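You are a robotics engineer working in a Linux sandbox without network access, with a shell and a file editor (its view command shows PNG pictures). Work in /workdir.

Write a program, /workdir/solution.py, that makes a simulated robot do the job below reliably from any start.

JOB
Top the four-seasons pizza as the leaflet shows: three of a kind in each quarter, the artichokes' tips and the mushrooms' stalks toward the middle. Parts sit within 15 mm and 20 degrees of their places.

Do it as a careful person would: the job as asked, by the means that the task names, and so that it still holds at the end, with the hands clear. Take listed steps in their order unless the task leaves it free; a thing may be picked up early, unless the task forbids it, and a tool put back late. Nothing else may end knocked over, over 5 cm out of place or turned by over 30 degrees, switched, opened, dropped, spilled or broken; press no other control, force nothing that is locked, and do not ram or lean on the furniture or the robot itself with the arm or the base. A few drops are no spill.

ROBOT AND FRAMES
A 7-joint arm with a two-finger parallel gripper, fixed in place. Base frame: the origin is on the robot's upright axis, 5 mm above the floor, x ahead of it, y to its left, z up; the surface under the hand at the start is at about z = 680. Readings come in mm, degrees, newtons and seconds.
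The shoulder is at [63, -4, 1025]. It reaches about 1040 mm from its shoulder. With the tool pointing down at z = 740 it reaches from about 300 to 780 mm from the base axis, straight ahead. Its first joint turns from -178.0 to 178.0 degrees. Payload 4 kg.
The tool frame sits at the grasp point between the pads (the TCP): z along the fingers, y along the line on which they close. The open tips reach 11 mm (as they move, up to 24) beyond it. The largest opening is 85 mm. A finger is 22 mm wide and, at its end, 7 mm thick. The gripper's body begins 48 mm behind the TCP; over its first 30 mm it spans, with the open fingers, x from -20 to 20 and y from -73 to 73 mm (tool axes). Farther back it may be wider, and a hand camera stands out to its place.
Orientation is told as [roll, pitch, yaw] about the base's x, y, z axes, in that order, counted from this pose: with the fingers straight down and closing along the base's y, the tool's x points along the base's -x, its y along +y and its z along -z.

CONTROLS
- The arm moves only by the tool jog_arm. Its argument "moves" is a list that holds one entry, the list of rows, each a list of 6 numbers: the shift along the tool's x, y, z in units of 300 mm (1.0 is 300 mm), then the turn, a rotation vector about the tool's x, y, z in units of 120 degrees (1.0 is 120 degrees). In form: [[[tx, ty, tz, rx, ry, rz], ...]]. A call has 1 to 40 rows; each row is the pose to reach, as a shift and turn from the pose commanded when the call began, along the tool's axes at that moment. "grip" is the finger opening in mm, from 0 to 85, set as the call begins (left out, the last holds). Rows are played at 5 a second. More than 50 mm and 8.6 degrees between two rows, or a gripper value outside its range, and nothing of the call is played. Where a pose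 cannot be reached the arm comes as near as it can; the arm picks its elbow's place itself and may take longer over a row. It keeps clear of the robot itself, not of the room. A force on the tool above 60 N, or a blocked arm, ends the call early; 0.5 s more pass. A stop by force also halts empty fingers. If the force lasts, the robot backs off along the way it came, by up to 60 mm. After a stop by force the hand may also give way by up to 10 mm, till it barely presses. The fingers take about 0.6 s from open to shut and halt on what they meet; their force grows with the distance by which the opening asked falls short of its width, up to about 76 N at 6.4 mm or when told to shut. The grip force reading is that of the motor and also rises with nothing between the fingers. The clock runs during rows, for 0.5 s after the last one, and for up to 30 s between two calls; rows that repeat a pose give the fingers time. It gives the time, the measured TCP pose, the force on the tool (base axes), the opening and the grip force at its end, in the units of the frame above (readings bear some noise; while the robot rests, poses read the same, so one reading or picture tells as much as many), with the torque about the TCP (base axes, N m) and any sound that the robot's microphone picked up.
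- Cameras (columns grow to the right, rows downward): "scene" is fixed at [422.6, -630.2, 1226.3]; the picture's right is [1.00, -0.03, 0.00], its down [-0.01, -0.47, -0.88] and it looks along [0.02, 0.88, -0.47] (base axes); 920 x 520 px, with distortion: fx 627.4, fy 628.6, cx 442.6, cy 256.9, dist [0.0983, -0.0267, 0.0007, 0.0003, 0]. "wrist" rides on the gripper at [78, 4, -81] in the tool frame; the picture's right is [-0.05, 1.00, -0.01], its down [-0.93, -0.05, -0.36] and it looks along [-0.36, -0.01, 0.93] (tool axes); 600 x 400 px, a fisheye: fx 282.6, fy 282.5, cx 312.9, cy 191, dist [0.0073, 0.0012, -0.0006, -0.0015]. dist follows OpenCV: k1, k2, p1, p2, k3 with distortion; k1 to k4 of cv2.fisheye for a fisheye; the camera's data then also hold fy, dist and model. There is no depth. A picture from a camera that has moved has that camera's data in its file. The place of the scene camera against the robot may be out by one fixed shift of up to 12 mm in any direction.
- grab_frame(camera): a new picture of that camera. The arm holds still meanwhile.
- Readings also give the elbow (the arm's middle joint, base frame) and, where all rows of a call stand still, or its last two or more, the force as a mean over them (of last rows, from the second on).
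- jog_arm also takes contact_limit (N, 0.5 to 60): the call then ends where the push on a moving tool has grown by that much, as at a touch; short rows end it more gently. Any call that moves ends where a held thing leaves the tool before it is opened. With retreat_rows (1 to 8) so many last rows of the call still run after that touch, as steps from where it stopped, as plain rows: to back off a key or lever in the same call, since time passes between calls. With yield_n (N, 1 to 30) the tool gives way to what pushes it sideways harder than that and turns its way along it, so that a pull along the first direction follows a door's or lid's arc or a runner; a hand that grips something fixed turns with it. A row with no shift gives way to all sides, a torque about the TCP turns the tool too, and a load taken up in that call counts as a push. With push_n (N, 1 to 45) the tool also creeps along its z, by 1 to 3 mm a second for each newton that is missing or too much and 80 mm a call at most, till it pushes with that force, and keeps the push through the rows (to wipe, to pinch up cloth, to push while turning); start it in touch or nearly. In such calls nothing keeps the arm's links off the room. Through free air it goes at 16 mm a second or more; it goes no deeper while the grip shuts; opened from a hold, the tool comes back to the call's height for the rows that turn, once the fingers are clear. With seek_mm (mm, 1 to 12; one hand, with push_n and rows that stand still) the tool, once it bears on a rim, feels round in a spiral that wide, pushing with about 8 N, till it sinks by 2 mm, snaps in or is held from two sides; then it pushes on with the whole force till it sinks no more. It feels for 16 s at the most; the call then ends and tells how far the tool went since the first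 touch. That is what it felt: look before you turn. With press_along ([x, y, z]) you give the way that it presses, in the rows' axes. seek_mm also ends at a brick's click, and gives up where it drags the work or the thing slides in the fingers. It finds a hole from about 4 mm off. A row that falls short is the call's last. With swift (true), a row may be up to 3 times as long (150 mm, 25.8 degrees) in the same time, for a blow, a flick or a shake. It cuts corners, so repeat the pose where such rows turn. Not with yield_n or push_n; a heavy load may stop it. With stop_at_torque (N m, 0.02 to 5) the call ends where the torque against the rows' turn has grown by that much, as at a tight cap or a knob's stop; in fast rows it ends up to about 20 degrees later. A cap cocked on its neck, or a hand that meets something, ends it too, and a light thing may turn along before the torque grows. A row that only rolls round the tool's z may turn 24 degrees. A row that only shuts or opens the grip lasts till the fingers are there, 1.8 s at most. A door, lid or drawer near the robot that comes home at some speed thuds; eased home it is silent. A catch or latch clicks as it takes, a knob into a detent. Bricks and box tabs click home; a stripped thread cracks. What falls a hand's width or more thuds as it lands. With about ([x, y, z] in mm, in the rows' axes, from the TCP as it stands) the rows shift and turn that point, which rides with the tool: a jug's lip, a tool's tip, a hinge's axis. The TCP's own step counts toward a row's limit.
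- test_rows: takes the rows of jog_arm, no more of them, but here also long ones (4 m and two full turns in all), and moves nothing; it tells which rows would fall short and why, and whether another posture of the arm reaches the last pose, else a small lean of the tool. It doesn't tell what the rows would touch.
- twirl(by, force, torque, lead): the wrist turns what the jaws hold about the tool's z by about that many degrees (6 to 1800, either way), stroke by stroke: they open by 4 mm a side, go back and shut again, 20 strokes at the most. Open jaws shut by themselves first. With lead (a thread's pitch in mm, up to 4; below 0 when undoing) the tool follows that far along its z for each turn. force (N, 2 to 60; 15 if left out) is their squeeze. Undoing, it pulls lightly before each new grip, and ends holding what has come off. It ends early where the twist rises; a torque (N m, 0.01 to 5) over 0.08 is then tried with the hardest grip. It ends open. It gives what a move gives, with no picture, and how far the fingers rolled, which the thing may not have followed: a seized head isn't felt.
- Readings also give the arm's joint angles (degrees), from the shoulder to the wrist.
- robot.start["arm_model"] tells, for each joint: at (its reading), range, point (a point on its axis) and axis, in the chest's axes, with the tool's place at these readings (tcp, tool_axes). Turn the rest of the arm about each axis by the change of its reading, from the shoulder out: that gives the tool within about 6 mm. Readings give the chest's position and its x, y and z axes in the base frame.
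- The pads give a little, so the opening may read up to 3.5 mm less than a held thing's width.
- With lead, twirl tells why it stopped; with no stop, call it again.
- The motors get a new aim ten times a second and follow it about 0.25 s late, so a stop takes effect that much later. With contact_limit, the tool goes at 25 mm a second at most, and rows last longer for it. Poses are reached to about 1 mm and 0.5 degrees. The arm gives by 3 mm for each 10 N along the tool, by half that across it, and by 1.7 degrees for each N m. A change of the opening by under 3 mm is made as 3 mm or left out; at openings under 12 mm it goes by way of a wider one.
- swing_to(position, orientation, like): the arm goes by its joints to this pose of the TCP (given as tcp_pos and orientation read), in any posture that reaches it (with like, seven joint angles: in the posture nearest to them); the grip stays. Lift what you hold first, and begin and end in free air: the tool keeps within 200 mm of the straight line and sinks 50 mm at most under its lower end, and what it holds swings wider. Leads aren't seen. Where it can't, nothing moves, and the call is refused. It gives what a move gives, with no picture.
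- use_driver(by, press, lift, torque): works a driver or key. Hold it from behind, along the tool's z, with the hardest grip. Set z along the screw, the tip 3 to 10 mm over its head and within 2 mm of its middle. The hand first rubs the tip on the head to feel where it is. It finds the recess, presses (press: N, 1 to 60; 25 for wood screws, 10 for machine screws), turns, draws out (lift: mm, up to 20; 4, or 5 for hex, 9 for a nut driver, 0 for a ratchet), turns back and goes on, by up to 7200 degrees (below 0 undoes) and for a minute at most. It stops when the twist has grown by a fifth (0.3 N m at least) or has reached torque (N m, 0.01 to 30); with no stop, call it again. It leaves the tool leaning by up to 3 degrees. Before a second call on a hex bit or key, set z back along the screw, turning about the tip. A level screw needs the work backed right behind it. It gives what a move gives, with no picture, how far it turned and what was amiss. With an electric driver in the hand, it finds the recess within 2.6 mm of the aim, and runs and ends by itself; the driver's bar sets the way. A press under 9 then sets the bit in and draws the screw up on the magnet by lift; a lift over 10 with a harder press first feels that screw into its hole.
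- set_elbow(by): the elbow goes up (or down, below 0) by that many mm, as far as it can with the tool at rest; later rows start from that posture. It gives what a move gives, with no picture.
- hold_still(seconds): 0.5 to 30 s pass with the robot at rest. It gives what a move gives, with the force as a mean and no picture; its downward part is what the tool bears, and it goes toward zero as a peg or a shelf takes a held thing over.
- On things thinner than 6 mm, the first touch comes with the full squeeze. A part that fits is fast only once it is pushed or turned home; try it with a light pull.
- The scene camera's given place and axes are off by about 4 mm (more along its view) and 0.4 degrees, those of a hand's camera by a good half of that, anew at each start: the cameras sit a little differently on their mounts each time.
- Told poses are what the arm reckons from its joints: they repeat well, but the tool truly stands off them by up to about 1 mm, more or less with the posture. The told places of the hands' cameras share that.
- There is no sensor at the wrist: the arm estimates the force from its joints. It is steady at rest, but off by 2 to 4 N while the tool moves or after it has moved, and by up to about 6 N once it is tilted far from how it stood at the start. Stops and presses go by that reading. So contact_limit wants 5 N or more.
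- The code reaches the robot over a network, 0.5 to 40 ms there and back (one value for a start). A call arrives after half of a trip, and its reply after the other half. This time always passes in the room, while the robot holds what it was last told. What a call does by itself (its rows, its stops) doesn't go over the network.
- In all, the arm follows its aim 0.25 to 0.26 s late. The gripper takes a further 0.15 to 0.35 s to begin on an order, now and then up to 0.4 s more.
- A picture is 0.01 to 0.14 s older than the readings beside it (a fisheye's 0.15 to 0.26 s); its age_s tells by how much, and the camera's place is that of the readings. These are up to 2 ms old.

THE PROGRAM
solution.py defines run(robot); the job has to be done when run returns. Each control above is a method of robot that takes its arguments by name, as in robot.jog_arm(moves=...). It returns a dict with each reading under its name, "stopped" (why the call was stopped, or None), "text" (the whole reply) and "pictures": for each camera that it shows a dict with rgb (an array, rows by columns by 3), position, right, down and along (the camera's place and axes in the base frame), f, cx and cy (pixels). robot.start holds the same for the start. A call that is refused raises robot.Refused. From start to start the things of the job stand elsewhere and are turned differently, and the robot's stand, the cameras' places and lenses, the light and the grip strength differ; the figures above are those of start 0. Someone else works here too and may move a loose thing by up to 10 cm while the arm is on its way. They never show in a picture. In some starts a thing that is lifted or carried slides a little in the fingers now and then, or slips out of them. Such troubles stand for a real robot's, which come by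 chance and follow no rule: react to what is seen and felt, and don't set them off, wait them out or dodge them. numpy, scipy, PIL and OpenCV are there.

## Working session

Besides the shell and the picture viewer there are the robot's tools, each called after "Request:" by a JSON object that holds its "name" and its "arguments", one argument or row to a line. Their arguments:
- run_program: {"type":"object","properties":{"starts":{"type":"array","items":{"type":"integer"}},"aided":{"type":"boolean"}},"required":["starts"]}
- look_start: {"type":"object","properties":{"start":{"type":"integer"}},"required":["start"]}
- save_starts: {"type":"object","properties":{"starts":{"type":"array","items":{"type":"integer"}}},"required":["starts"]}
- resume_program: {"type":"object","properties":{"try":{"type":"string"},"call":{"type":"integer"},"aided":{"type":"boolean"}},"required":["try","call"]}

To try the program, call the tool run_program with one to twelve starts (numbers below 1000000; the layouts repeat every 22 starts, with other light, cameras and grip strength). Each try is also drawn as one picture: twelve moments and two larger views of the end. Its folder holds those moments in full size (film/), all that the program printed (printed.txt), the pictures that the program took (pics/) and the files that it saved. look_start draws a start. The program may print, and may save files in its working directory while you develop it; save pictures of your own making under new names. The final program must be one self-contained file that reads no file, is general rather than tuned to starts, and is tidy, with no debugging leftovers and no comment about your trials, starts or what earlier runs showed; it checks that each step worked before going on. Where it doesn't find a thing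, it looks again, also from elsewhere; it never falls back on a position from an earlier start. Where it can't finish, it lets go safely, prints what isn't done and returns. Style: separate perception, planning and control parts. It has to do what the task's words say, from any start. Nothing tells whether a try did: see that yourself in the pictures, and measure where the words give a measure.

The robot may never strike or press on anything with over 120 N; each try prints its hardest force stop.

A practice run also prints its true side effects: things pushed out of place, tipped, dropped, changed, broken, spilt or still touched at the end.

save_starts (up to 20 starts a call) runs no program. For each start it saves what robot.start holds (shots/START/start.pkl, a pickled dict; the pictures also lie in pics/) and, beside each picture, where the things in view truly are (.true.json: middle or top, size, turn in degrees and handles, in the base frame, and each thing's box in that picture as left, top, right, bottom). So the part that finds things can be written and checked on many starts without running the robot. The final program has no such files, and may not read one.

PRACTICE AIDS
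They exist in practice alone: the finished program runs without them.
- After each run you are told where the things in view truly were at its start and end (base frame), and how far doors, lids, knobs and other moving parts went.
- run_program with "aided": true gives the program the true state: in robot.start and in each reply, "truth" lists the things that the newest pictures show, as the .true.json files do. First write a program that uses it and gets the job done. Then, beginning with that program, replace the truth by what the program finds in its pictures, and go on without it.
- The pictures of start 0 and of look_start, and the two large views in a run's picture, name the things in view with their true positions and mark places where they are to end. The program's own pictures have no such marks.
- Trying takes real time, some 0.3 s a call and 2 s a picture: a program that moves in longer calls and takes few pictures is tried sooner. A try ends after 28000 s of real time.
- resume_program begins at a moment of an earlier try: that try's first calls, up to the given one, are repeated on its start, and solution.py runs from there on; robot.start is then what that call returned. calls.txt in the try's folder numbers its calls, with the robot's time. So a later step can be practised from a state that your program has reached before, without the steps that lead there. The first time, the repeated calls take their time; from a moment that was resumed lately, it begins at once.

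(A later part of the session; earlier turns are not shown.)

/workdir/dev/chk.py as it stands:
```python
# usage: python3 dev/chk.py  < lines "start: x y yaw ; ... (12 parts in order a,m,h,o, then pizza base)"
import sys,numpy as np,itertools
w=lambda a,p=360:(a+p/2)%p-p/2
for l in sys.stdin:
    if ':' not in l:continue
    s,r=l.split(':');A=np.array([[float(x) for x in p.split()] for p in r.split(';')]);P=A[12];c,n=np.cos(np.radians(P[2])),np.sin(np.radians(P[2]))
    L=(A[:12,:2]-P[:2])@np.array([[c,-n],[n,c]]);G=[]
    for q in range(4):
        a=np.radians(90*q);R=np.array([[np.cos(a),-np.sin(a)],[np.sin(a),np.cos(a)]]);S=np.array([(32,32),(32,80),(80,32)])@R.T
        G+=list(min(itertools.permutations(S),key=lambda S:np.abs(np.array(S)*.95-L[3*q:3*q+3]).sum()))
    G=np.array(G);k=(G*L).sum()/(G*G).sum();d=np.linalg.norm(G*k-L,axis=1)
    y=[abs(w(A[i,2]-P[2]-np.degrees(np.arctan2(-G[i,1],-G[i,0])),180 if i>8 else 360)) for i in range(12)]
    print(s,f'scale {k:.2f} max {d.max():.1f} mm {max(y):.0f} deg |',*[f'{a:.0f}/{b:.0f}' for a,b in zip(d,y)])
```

Request:
{"name": "run_program", "arguments": {
  "starts": [112,113,114,115,116,117]
}}

```text
start 112: the program ran to its end; ended at 668 s after 487 calls; force stops 0; side effects: none; picture: runs/032_start112/film.png
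truly, at the start (base frame, mm): artichoke quarter middle [598.0, 529.0, 740.0], turned -10.0 degrees; artichoke quarter middle [338.0, 314.0, 740.0], turned 124.0 degrees; artichoke quarter middle [569.0, -197.0, 740.0], turned 119.0 degrees; mushroom slice middle [363.0, 424.0, 740.0], turned 179.0 degrees; mushroom slice middle [554.0, -308.0, 740.0], turned 0.0 degrees; mushroom slice middle [378.0, -372.0, 740.0], turned -165.0 degrees; ham rose middle [650.0, -331.0, 742.0], turned 176.0 degrees; ham rose middle [323.0, -277.0, 745.0], turned 28.0 degrees; ham rose middle [485.0, -294.0, 745.0], turned 140.0 degrees; olive middle [624.0, 427.0, 747.0], turned 129.0 degrees; olive middle [688.0, 303.0, 743.0], turned -44.0 degrees; olive middle [259.0, -111.0, 743.0], turned 151.0 degrees; pizza base middle [458.0, 65.0, 747.0], turned -107.0 degrees; pizza tin middle [458.0, 65.0, 741.0], turned -107.0 degrees; artichoke dish middle [517.0, 299.0, 740.0], turned -103.0 degrees; olive dish middle [557.0, 432.0, 740.0], turned -98.0 degrees
truly, at the end (base frame, mm): artichoke quarter middle [479.0, 27.0, 751.0], turned 116.0 degrees; artichoke quarter middle [466.0, -20.0, 751.0], turned 94.0 degrees; artichoke quarter middle [524.0, 12.0, 751.0], turned 142.0 degrees; mushroom slice middle [512.0, 134.0, 751.0], turned -129.0 degrees; mushroom slice middle [499.0, 87.0, 751.0], turned -152.0 degrees; mushroom slice middle [544.0, 72.0, 751.0], turned -175.0 degrees; ham rose middle [436.0, 104.0, 753.0], turned -62.0 degrees; ham rose middle [450.0, 152.0, 753.0], turned -89.0 degrees; ham rose middle [389.0, 119.0, 753.0], turned -46.0 degrees; olive middle [417.0, 44.0, 755.0], turned 37.0 degrees; olive middle [403.0, -3.0, 755.0], turned -130.0 degrees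; olive middle [370.0, 58.0, 755.0], turned -177.0 degrees; pizza base middle [458.0, 65.0, 747.0], turned -107.0 degrees; pizza tin middle [458.0, 65.0, 741.0], turned -107.0 degrees; mushroom dish middle [423.0, -162.0, 740.0], turned -97.0 degrees; pizza leaflet middle [770.0, -80.0, 859.0], turned -111.0 degrees
All twelve toppings are in their places.

start 113: the program ran to its end; ended at 733 s after 529 calls; force stops 0; side effects: none; picture: runs/032_start113/film.png
truly, at the start (base frame, mm): artichoke quarter middle [353.0, 633.0, 665.0], turned -62.0 degrees; artichoke quarter middle [389.0, 726.0, 661.0], turned -51.0 degrees; artichoke quarter middle [617.0, 337.0, 661.0], turned -108.0 degrees; mushroom slice middle [90.0, 625.0, 661.0], turned 124.0 degrees; mushroom slice middle [535.0, 211.0, 664.0], turned 69.0 degrees; mushroom slice middle [700.0, 72.0, 661.0], turned 144.0 degrees; ham rose middle [144.0, 521.0, 662.0], turned -69.0 degrees; ham rose middle [193.0, 797.0, 662.0], turned -155.0 degrees; ham rose middle [666.0, 266.0, 662.0], turned -96.0 degrees; olive middle [598.0, 2.0, 664.0], turned -158.0 degrees; olive middle [312.0, 843.0, 664.0], turned -108.0 degrees; olive middle [468.0, 8.0, 664.0], turned 43.0 degrees; artichoke dish middle [283.0, 606.0, 662.0], turned -55.0 degrees; ham dish middle [206.0, 703.0, 662.0], turned 123.0 degrees; pizza base middle [394.0, 400.0, 667.0], turned -12.0 degrees; pizza tin middle [394.0, 400.0, 662.0], turned -12.0 degrees
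truly, at the end (base frame, mm): artichoke quarter middle [438.0, 466.0, 671.0], turned -123.0 degrees; artichoke quarter middle [428.0, 422.0, 671.0], turned -147.0 degrees; artichoke quarter middle [472.0, 413.0, 671.0], turned -172.0 degrees; mushroom slice middle [329.0, 443.0, 671.0], turned -34.0 degrees; mushroom slice middle [380.0, 477.0, 671.0], turned -80.0 degrees; mushroom slice middle [372.0, 434.0, 671.0], turned -57.0 degrees; ham rose middle [318.0, 386.0, 672.0], turned 7.0 degrees; ham rose middle [359.0, 377.0, 672.0], turned 18.0 degrees; ham rose middle [351.0, 334.0, 672.0], turned 53.0 degrees; olive middle [461.0, 356.0, 674.0], turned -33.0 degrees; olive middle [417.0, 366.0, 674.0], turned -56.0 degrees; olive middle [409.0, 322.0, 674.0], turned 101.0 degrees; pizza base middle [394.0, 400.0, 667.0], turned -12.0 degrees; pizza tin middle [394.0, 400.0, 662.0], turned -12.0 degrees; mushroom dish middle [518.0, 216.0, 662.0], turned -65.0 degrees; pizza leaflet middle [623.0, 642.0, 784.0], turned -62.0 degrees
artichoke: it wasn't between the fingers
artichoke: it wasn't where it had been seen
All twelve toppings are in their places.

start 114: the program ran to its end; ended at 663 s after 481 calls; force stops 0; side effects: none; picture: runs/032_start114/film.png
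truly, at the start (base frame, mm): artichoke quarter middle [91.0, 443.0, 718.0], turned -157.0 degrees; artichoke quarter middle [772.0, 222.0, 718.0], turned -41.0 degrees; artichoke quarter middle [809.0, 352.0, 718.0], turned 64.0 degrees; mushroom slice middle [743.0, 187.0, 717.0], turned -113.0 degrees; mushroom slice middle [520.0, 301.0, 721.0], turned -95.0 degrees; mushroom slice middle [679.0, 373.0, 717.0], turned 147.0 degrees; ham rose middle [266.0, 703.0, 720.0], turned -21.0 degrees; ham rose middle [-130.0, 636.0, 720.0], turned 47.0 degrees; ham rose middle [147.0, 820.0, 720.0], turned 121.0 degrees; olive middle [517.0, 52.0, 725.0], turned -178.0 degrees; olive middle [-69.0, 576.0, 721.0], turned -170.0 degrees; olive middle [7.0, 480.0, 721.0], turned 79.0 degrees; mushroom dish middle [502.0, 263.0, 718.0], turned -58.0 degrees; olive dish middle [562.0, 118.0, 718.0], turned -37.0 degrees; pizza base middle [325.0, 433.0, 725.0], turned -56.0 degrees; pizza tin middle [325.0, 433.0, 719.0], turned -56.0 degrees
truly, at the end (base frame, mm): artichoke quarter middle [392.0, 387.0, 730.0], turned 147.0 degrees; artichoke quarter middle [404.0, 450.0, 730.0], turned -173.0 degrees; artichoke quarter middle [365.0, 425.0, 730.0], turned 166.0 degrees; mushroom slice middle [333.0, 474.0, 730.0], turned -102.0 degrees; mushroom slice middle [371.0, 500.0, 730.0], turned -124.0 degrees; mushroom slice middle [307.0, 513.0, 730.0], turned -77.0 degrees; ham rose middle [246.0, 416.0, 732.0], turned 10.0 degrees; ham rose middle [257.0, 478.0, 732.0], turned -40.0 degrees; ham rose middle [284.0, 440.0, 732.0], turned -14.0 degrees; olive middle [279.0, 366.0, 733.0], turned -124.0 degrees; olive middle [317.0, 391.0, 733.0], turned -105.0 degrees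; olive middle [342.0, 352.0, 733.0], turned 104.0 degrees; pizza base middle [325.0, 433.0, 725.0], turned -56.0 degrees; pizza tin middle [325.0, 433.0, 719.0], turned -56.0 degrees; mushroom dish middle [502.0, 263.0, 718.0], turned -58.0 degrees; artichoke dish middle [144.0, 594.0, 718.0], turned -40.0 degrees
artichoke: it wasn't between the fingers
artichoke: it wasn't where it had been seen
All twelve toppings are in their places.

start 115: the program ran to its end; ended at 634 s after 448 calls; force stops 0; side effects: none; picture: runs/032_start115/film.png
truly, at the start (base frame, mm): artichoke quarter middle [519.0, 425.0, 731.0], turned 80.0 degrees; artichoke quarter middle [496.0, 157.0, 735.0], turned -144.0 degrees; artichoke quarter middle [536.0, 128.0, 735.0], turned -72.0 degrees; mushroom slice middle [537.0, -487.0, 731.0], turned -139.0 degrees; mushroom slice middle [217.0, -319.0, 731.0], turned -66.0 degrees; mushroom slice middle [327.0, 211.0, 731.0], turned 159.0 degrees; ham rose middle [662.0, 230.0, 733.0], turned -92.0 degrees; ham rose middle [597.0, -268.0, 733.0], turned 25.0 degrees; ham rose middle [700.0, 79.0, 733.0], turned 132.0 degrees; olive middle [349.0, -543.0, 734.0], turned -141.0 degrees; olive middle [602.0, -338.0, 734.0], turned -77.0 degrees; olive middle [419.0, -451.0, 739.0], turned 126.0 degrees; artichoke dish middle [489.0, 142.0, 732.0], turned -106.0 degrees; ham dish middle [529.0, 322.0, 732.0], turned -96.0 degrees; pizza base middle [459.0, -86.0, 738.0], turned -50.0 degrees; pizza tin middle [459.0, -86.0, 732.0], turned -50.0 degrees
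truly, at the end (base frame, mm): artichoke quarter middle [501.0, -89.0, 743.0], turned 174.0 degrees; artichoke quarter middle [531.0, -124.0, 743.0], turned 153.0 degrees; artichoke quarter middle [534.0, -60.0, 743.0], turned -161.0 degrees; mushroom slice middle [462.0, -44.0, 743.0], turned -94.0 degrees; mushroom slice middle [496.0, -16.0, 743.0], turned -118.0 degrees; mushroom slice middle [432.0, -11.0, 743.0], turned -72.0 degrees; ham rose middle [417.0, -84.0, 745.0], turned -4.0 degrees; ham rose middle [387.0, -50.0, 745.0], turned -33.0 degrees; ham rose middle [383.0, -113.0, 745.0], turned 18.0 degrees; olive middle [485.0, -164.0, 746.0], turned -68.0 degrees; olive middle [455.0, -129.0, 746.0], turned 84.0 degrees; olive middle [422.0, -157.0, 746.0], turned 63.0 degrees; pizza base middle [459.0, -86.0, 738.0], turned -50.0 degrees; pizza tin middle [459.0, -86.0, 732.0], turned -50.0 degrees; artichoke dish middle [489.0, 142.0, 732.0], turned -106.0 degrees; mushroom dish middle [393.0, -321.0, 732.0], turned -103.0 degrees
artichoke: it wasn't where it had been seen
All twelve toppings are in their places.

start 116: the program ran to its end; ended at 702 s after 507 calls; force stops 0; side effects: none; picture: runs/032_start116/film.png
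truly, at the start (base frame, mm): artichoke quarter middle [177.0, 624.0, 714.0], turned -6.0 degrees; artichoke quarter middle [49.0, 508.0, 710.0], turned -70.0 degrees; artichoke quarter middle [228.0, 810.0, 710.0], turned -175.0 degrees; mushroom slice middle [646.0, 315.0, 714.0], turned -178.0 degrees; mushroom slice middle [506.0, 260.0, 714.0], turned -144.0 degrees; mushroom slice middle [763.0, 309.0, 710.0], turned 10.0 degrees; ham rose middle [563.0, 391.0, 715.0], turned -95.0 degrees; ham rose middle [-71.0, 652.0, 711.0], turned 83.0 degrees; ham rose middle [699.0, 379.0, 715.0], turned -27.0 degrees; olive middle [588.0, 160.0, 713.0], turned -126.0 degrees; olive middle [55.0, 671.0, 717.0], turned -120.0 degrees; olive middle [20.0, 664.0, 717.0], turned -79.0 degrees; pizza base middle [349.0, 495.0, 716.0], turned -1.0 degrees; pizza tin middle [349.0, 495.0, 711.0], turned -1.0 degrees; artichoke dish middle [155.0, 612.0, 711.0], turned -42.0 degrees; mushroom dish middle [520.0, 353.0, 711.0], turned -23.0 degrees
truly, at the end (base frame, mm): artichoke quarter middle [379.0, 569.0, 721.0], turned -110.0 degrees; artichoke quarter middle [426.0, 524.0, 721.0], turned -160.0 degrees; artichoke quarter middle [381.0, 523.0, 721.0], turned -135.0 degrees; mushroom slice middle [274.0, 524.0, 720.0], turned -22.0 degrees; mushroom slice middle [318.0, 570.0, 720.0], turned -66.0 degrees; mushroom slice middle [319.0, 525.0, 720.0], turned -44.0 degrees; ham rose middle [271.0, 462.0, 722.0], turned 16.0 degrees; ham rose middle [318.0, 417.0, 722.0], turned 68.0 degrees; ham rose middle [320.0, 462.0, 722.0], turned 41.0 degrees; olive middle [380.0, 416.0, 724.0], turned -67.0 degrees; olive middle [427.0, 463.0, 724.0], turned -19.0 degrees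; olive middle [379.0, 462.0, 724.0], turned 134.0 degrees; pizza base middle [349.0, 495.0, 716.0], turned -1.0 degrees; pizza tin middle [349.0, 495.0, 711.0], turned -1.0 degrees; mushroom dish middle [520.0, 353.0, 711.0], turned -23.0 degrees; pizza leaflet middle [498.0, 745.0, 832.0], turned -33.0 degrees
mushroom: a finger met something beside it
All twelve toppings are in their places.

start 117: the program ran to its end; ended at 730 s after 534 calls; force stops 0; side effects: none; picture: runs/032_start117/film.png
truly, at the start (base frame, mm): artichoke quarter middle [62.0, 457.0, 843.0], turned 159.0 degrees; artichoke quarter middle [229.0, 538.0, 847.0], turned 68.0 degrees; artichoke quarter middle [274.0, 780.0, 843.0], turned -46.0 degrees; mushroom slice middle [482.0, 101.0, 847.0], turned 64.0 degrees; mushroom slice middle [558.0, 52.0, 847.0], turned 124.0 degrees; mushroom slice middle [599.0, 256.0, 847.0], turned -117.0 degrees; ham rose middle [539.0, 171.0, 849.0], turned -146.0 degrees; ham rose middle [-38.0, 550.0, 845.0], turned -18.0 degrees; ham rose middle [646.0, 80.0, 849.0], turned 172.0 degrees; olive middle [169.0, 742.0, 850.0], turned -128.0 degrees; olive middle [744.0, 88.0, 846.0], turned -71.0 degrees; olive middle [675.0, 344.0, 846.0], turned -109.0 degrees; pizza base middle [375.0, 384.0, 850.0], turned -57.0 degrees; pizza tin middle [375.0, 384.0, 844.0], turned -57.0 degrees; artichoke dish middle [213.0, 559.0, 844.0], turned -42.0 degrees; mushroom dish middle [527.0, 194.0, 844.0], turned -42.0 degrees
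truly, at the end (base frame, mm): artichoke quarter middle [446.0, 333.0, 855.0], turned 144.0 degrees; artichoke quarter middle [460.0, 400.0, 855.0], turned -170.0 degrees; artichoke quarter middle [419.0, 373.0, 855.0], turned 170.0 degrees; mushroom slice middle [425.0, 454.0, 855.0], turned -125.0 degrees; mushroom slice middle [359.0, 468.0, 855.0], turned -81.0 degrees; mushroom slice middle [385.0, 428.0, 855.0], turned -101.0 degrees; ham rose middle [305.0, 434.0, 857.0], turned -37.0 degrees; ham rose middle [290.0, 368.0, 857.0], turned 10.0 degrees; ham rose middle [331.0, 392.0, 857.0], turned -18.0 degrees; olive middle [325.0, 313.0, 858.0], turned -124.0 degrees; olive middle [391.0, 297.0, 858.0], turned -79.0 degrees; olive middle [366.0, 337.0, 858.0], turned -103.0 degrees; pizza base middle [375.0, 384.0, 850.0], turned -57.0 degrees; pizza tin middle [375.0, 384.0, 844.0], turned -57.0 degrees; mushroom dish middle [527.0, 194.0, 844.0], turned -42.0 degrees; artichoke dish middle [213.0, 559.0, 844.0], turned -42.0 degrees
All twelve toppings are in their places.
```

```bash
cd /workdir; md5sum solution.py; python3 dev/chk.py <<'E'
112: 479 27 116;466 -20 94;524 12 142;512 134 -129;499 87 -152;544 72 -175;436 104 -62;450 152 -89;389 119 -46;417 44 37;403 -3 -130;370 58 -177;458 65 -107
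113: 438 466 -123;428 422 -147;472 413 -172;329 443 -34;380 477 -80;372 434 -57;318 386 7;359 377 18;351 334 53;461 356 -33;417 366 -56;409 322 101;394 400 -12
114: 392 387 147;404 450 -173;365 425 166;333 474 -102;371 500 -124;307 513 -77;246 416 10;257 478 -40;284 440 -14;279 366 -124;317 391 -105;342 352 104;325 433 -56
115: 501 -89 174;531 -124 153;534 -60 -161;462 -44 -94;496 -16 -118;432 -11 -72;417 -84 -4;387 -50 -33;383 -113 18;485 -164 -68;455 -129 84;422 -157 63;459 -86 -50
116: 379 569 -110;426 524 -160;381 523 -135;274 524 -22;318 570 -66;319 525 -44;271 462 16;318 417 68;320 462 41;380 416 -67;427 463 -19;379 462 134;349 495 -1
117: 446 333 144;460 400 -170;419 373 170;425 454 -125;359 468 -81;385 428 -101;305 434 -37;290 368 10;331 392 -18;325 313 -124;391 297 -79;366 337 -103;375 384 -57
E
grep -n "#" solution.py | grep -v "# ---" | cut -c1-130 | sed 's/^\([0-9]*\):.*# /\1 /' | tr '\n' '|'; echo; python3 - <<'E'
import ast,re
s=open('/workdir/solution.py').read();t=ast.parse(s)
names=[n.name for n in ast.walk(t) if isinstance(n,(ast.FunctionDef,ast.ClassDef))]+[x.id for n in t.body if isinstance(n,ast.Assign) for g in n.targets for x in ast.walk(g) if isinstance(x,ast.Name)]
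print('unused:',[n for n in names if len(re.findall(r'\b'+n+r'\b',s))<2], 'truth' in s)
E
```

```text
4108579f596f31a9ddaf9f25ac20f0eb  solution.py
112 scale 1.01 max 2.3 mm 9 deg | 2/2 2/1 2/1 1/0 1/0 1/0 1/0 1/4 1/7 1/9 1/1 2/2
113 scale 0.91 max 1.7 mm 15 deg | 1/1 1/0 1/2 1/0 1/0 1/0 2/3 1/15 1/3 2/1 1/1 2/1
114 scale 0.94 max 1.9 mm 6 deg | 0/1 0/5 2/3 1/1 0/0 1/1 0/2 1/6 1/3 0/0 0/4 2/2
115 scale 0.93 max 2.3 mm 5 deg | 1/1 1/1 2/1 1/1 1/0 2/0 2/1 2/5 2/0 2/4 1/1 1/1
116 scale 0.96 max 3.7 mm 5 deg | 3/3 0/1 2/1 3/1 3/3 1/2 4/5 2/1 4/3 2/2 2/4 2/0
117 scale 1.01 max 2.5 mm 6 deg | 1/1 1/1 2/2 1/0 1/2 1/1 1/2 1/1 2/6 0/1 2/0 2/1
20 Geometry|26 A thing's pose is a vector: the middle of its foot, its turn, its width and height as|27 multiples of its model's, and its lean as a level rotation vector.|113 Models of the gripper, the pizza and the toppings (for a pizza 290 mm across)|133 Weights on a picture's channels (brightness, red over green, green over blue).|206 An ellipsoid's; its points then lie in the plane of its outline.|213 How it looks from close by and, where that differs, from afar.|215 Where fingertips can be laid on it.|216 The turn after which it looks the same.|217 Closing directions from its x axis, each with a cost.|218 Of the gripping fingertips over its foot.|219 By how much the fingers first close beyond its width.|220 The mean grip force that is enough to carry it.|221 The least score at which a close picture counts as showing it.|222 The lowest and highest values of its channels, less the crust's.|352 Perception|355 The least score at which something is worth a closer look.|356 The least score at which a pizza, real or drawn, counts as seen.|672 Reflections in steel pass for low things, so only what rises higher is kept.|850 Its spiral fits nearly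 as well when it is turned by one of its waves.|961 Ham roses and olives are both drawn dark; the roses are the wider.|970 Planning|976 By how much the arm may pass its easy reach on the way.|977 Of the camera over the pizza.|978 Of the hand over where it grips or lets go.|979 By how much the fingers open beyond a part's width.|980 Of fingers that draw a part away from a rim, by one of these shifts:|1075 Kept from tall things wherever that is possible.|1076 The balls that stand for the hand are that much too large.|1077 Of the grasp point over the table.|1217 The angle, pitch and shift that grasp_pose() takes.|1219 By how much it is set down turned from its goal.|1220 Of rims under the fingers.|1378 Control|1383 Enough to slide a topping under the fingertips.|1384 The mean grip force that empty fingers don't reach.|1489 For one place in one round.|1491 After so many, a sighting at that spot no longer counts.|1492 A part that sits worse than this (mm, degrees) is set again.|1493 This will do in the last check, or if it can't be set better.|1529 Moving|1608 Looking|1768 Handling|1838 The fingers grow longer as they close, so the open ones feel ahead by that much.|
unused: ['X', 'LEAN_Y'] False
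```

View /workdir/runs/032_start116/film.png

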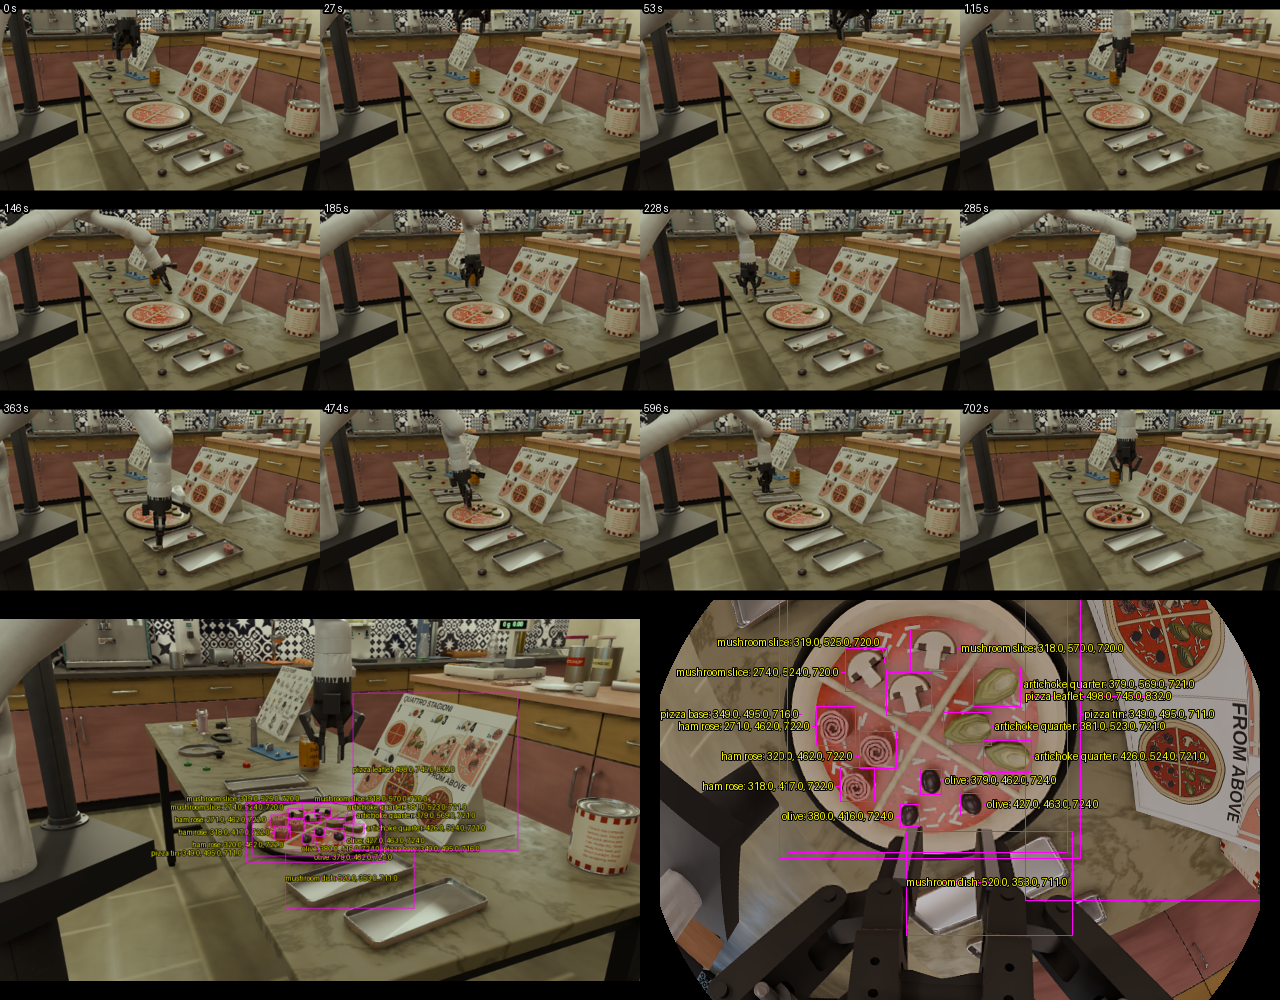

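```bash
cd /workdir && md5sum solution.py && python3 -m py_compile solution.py && wc -l solution.py && grep -nE "open\(|truth|imwrite|pickle|\.save\(" solution.py; echo "grep rc: $?"
```

```text
4108579f596f31a9ddaf9f25ac20f0eb  solution.py
1949 solution.py
grep rc: 1
```

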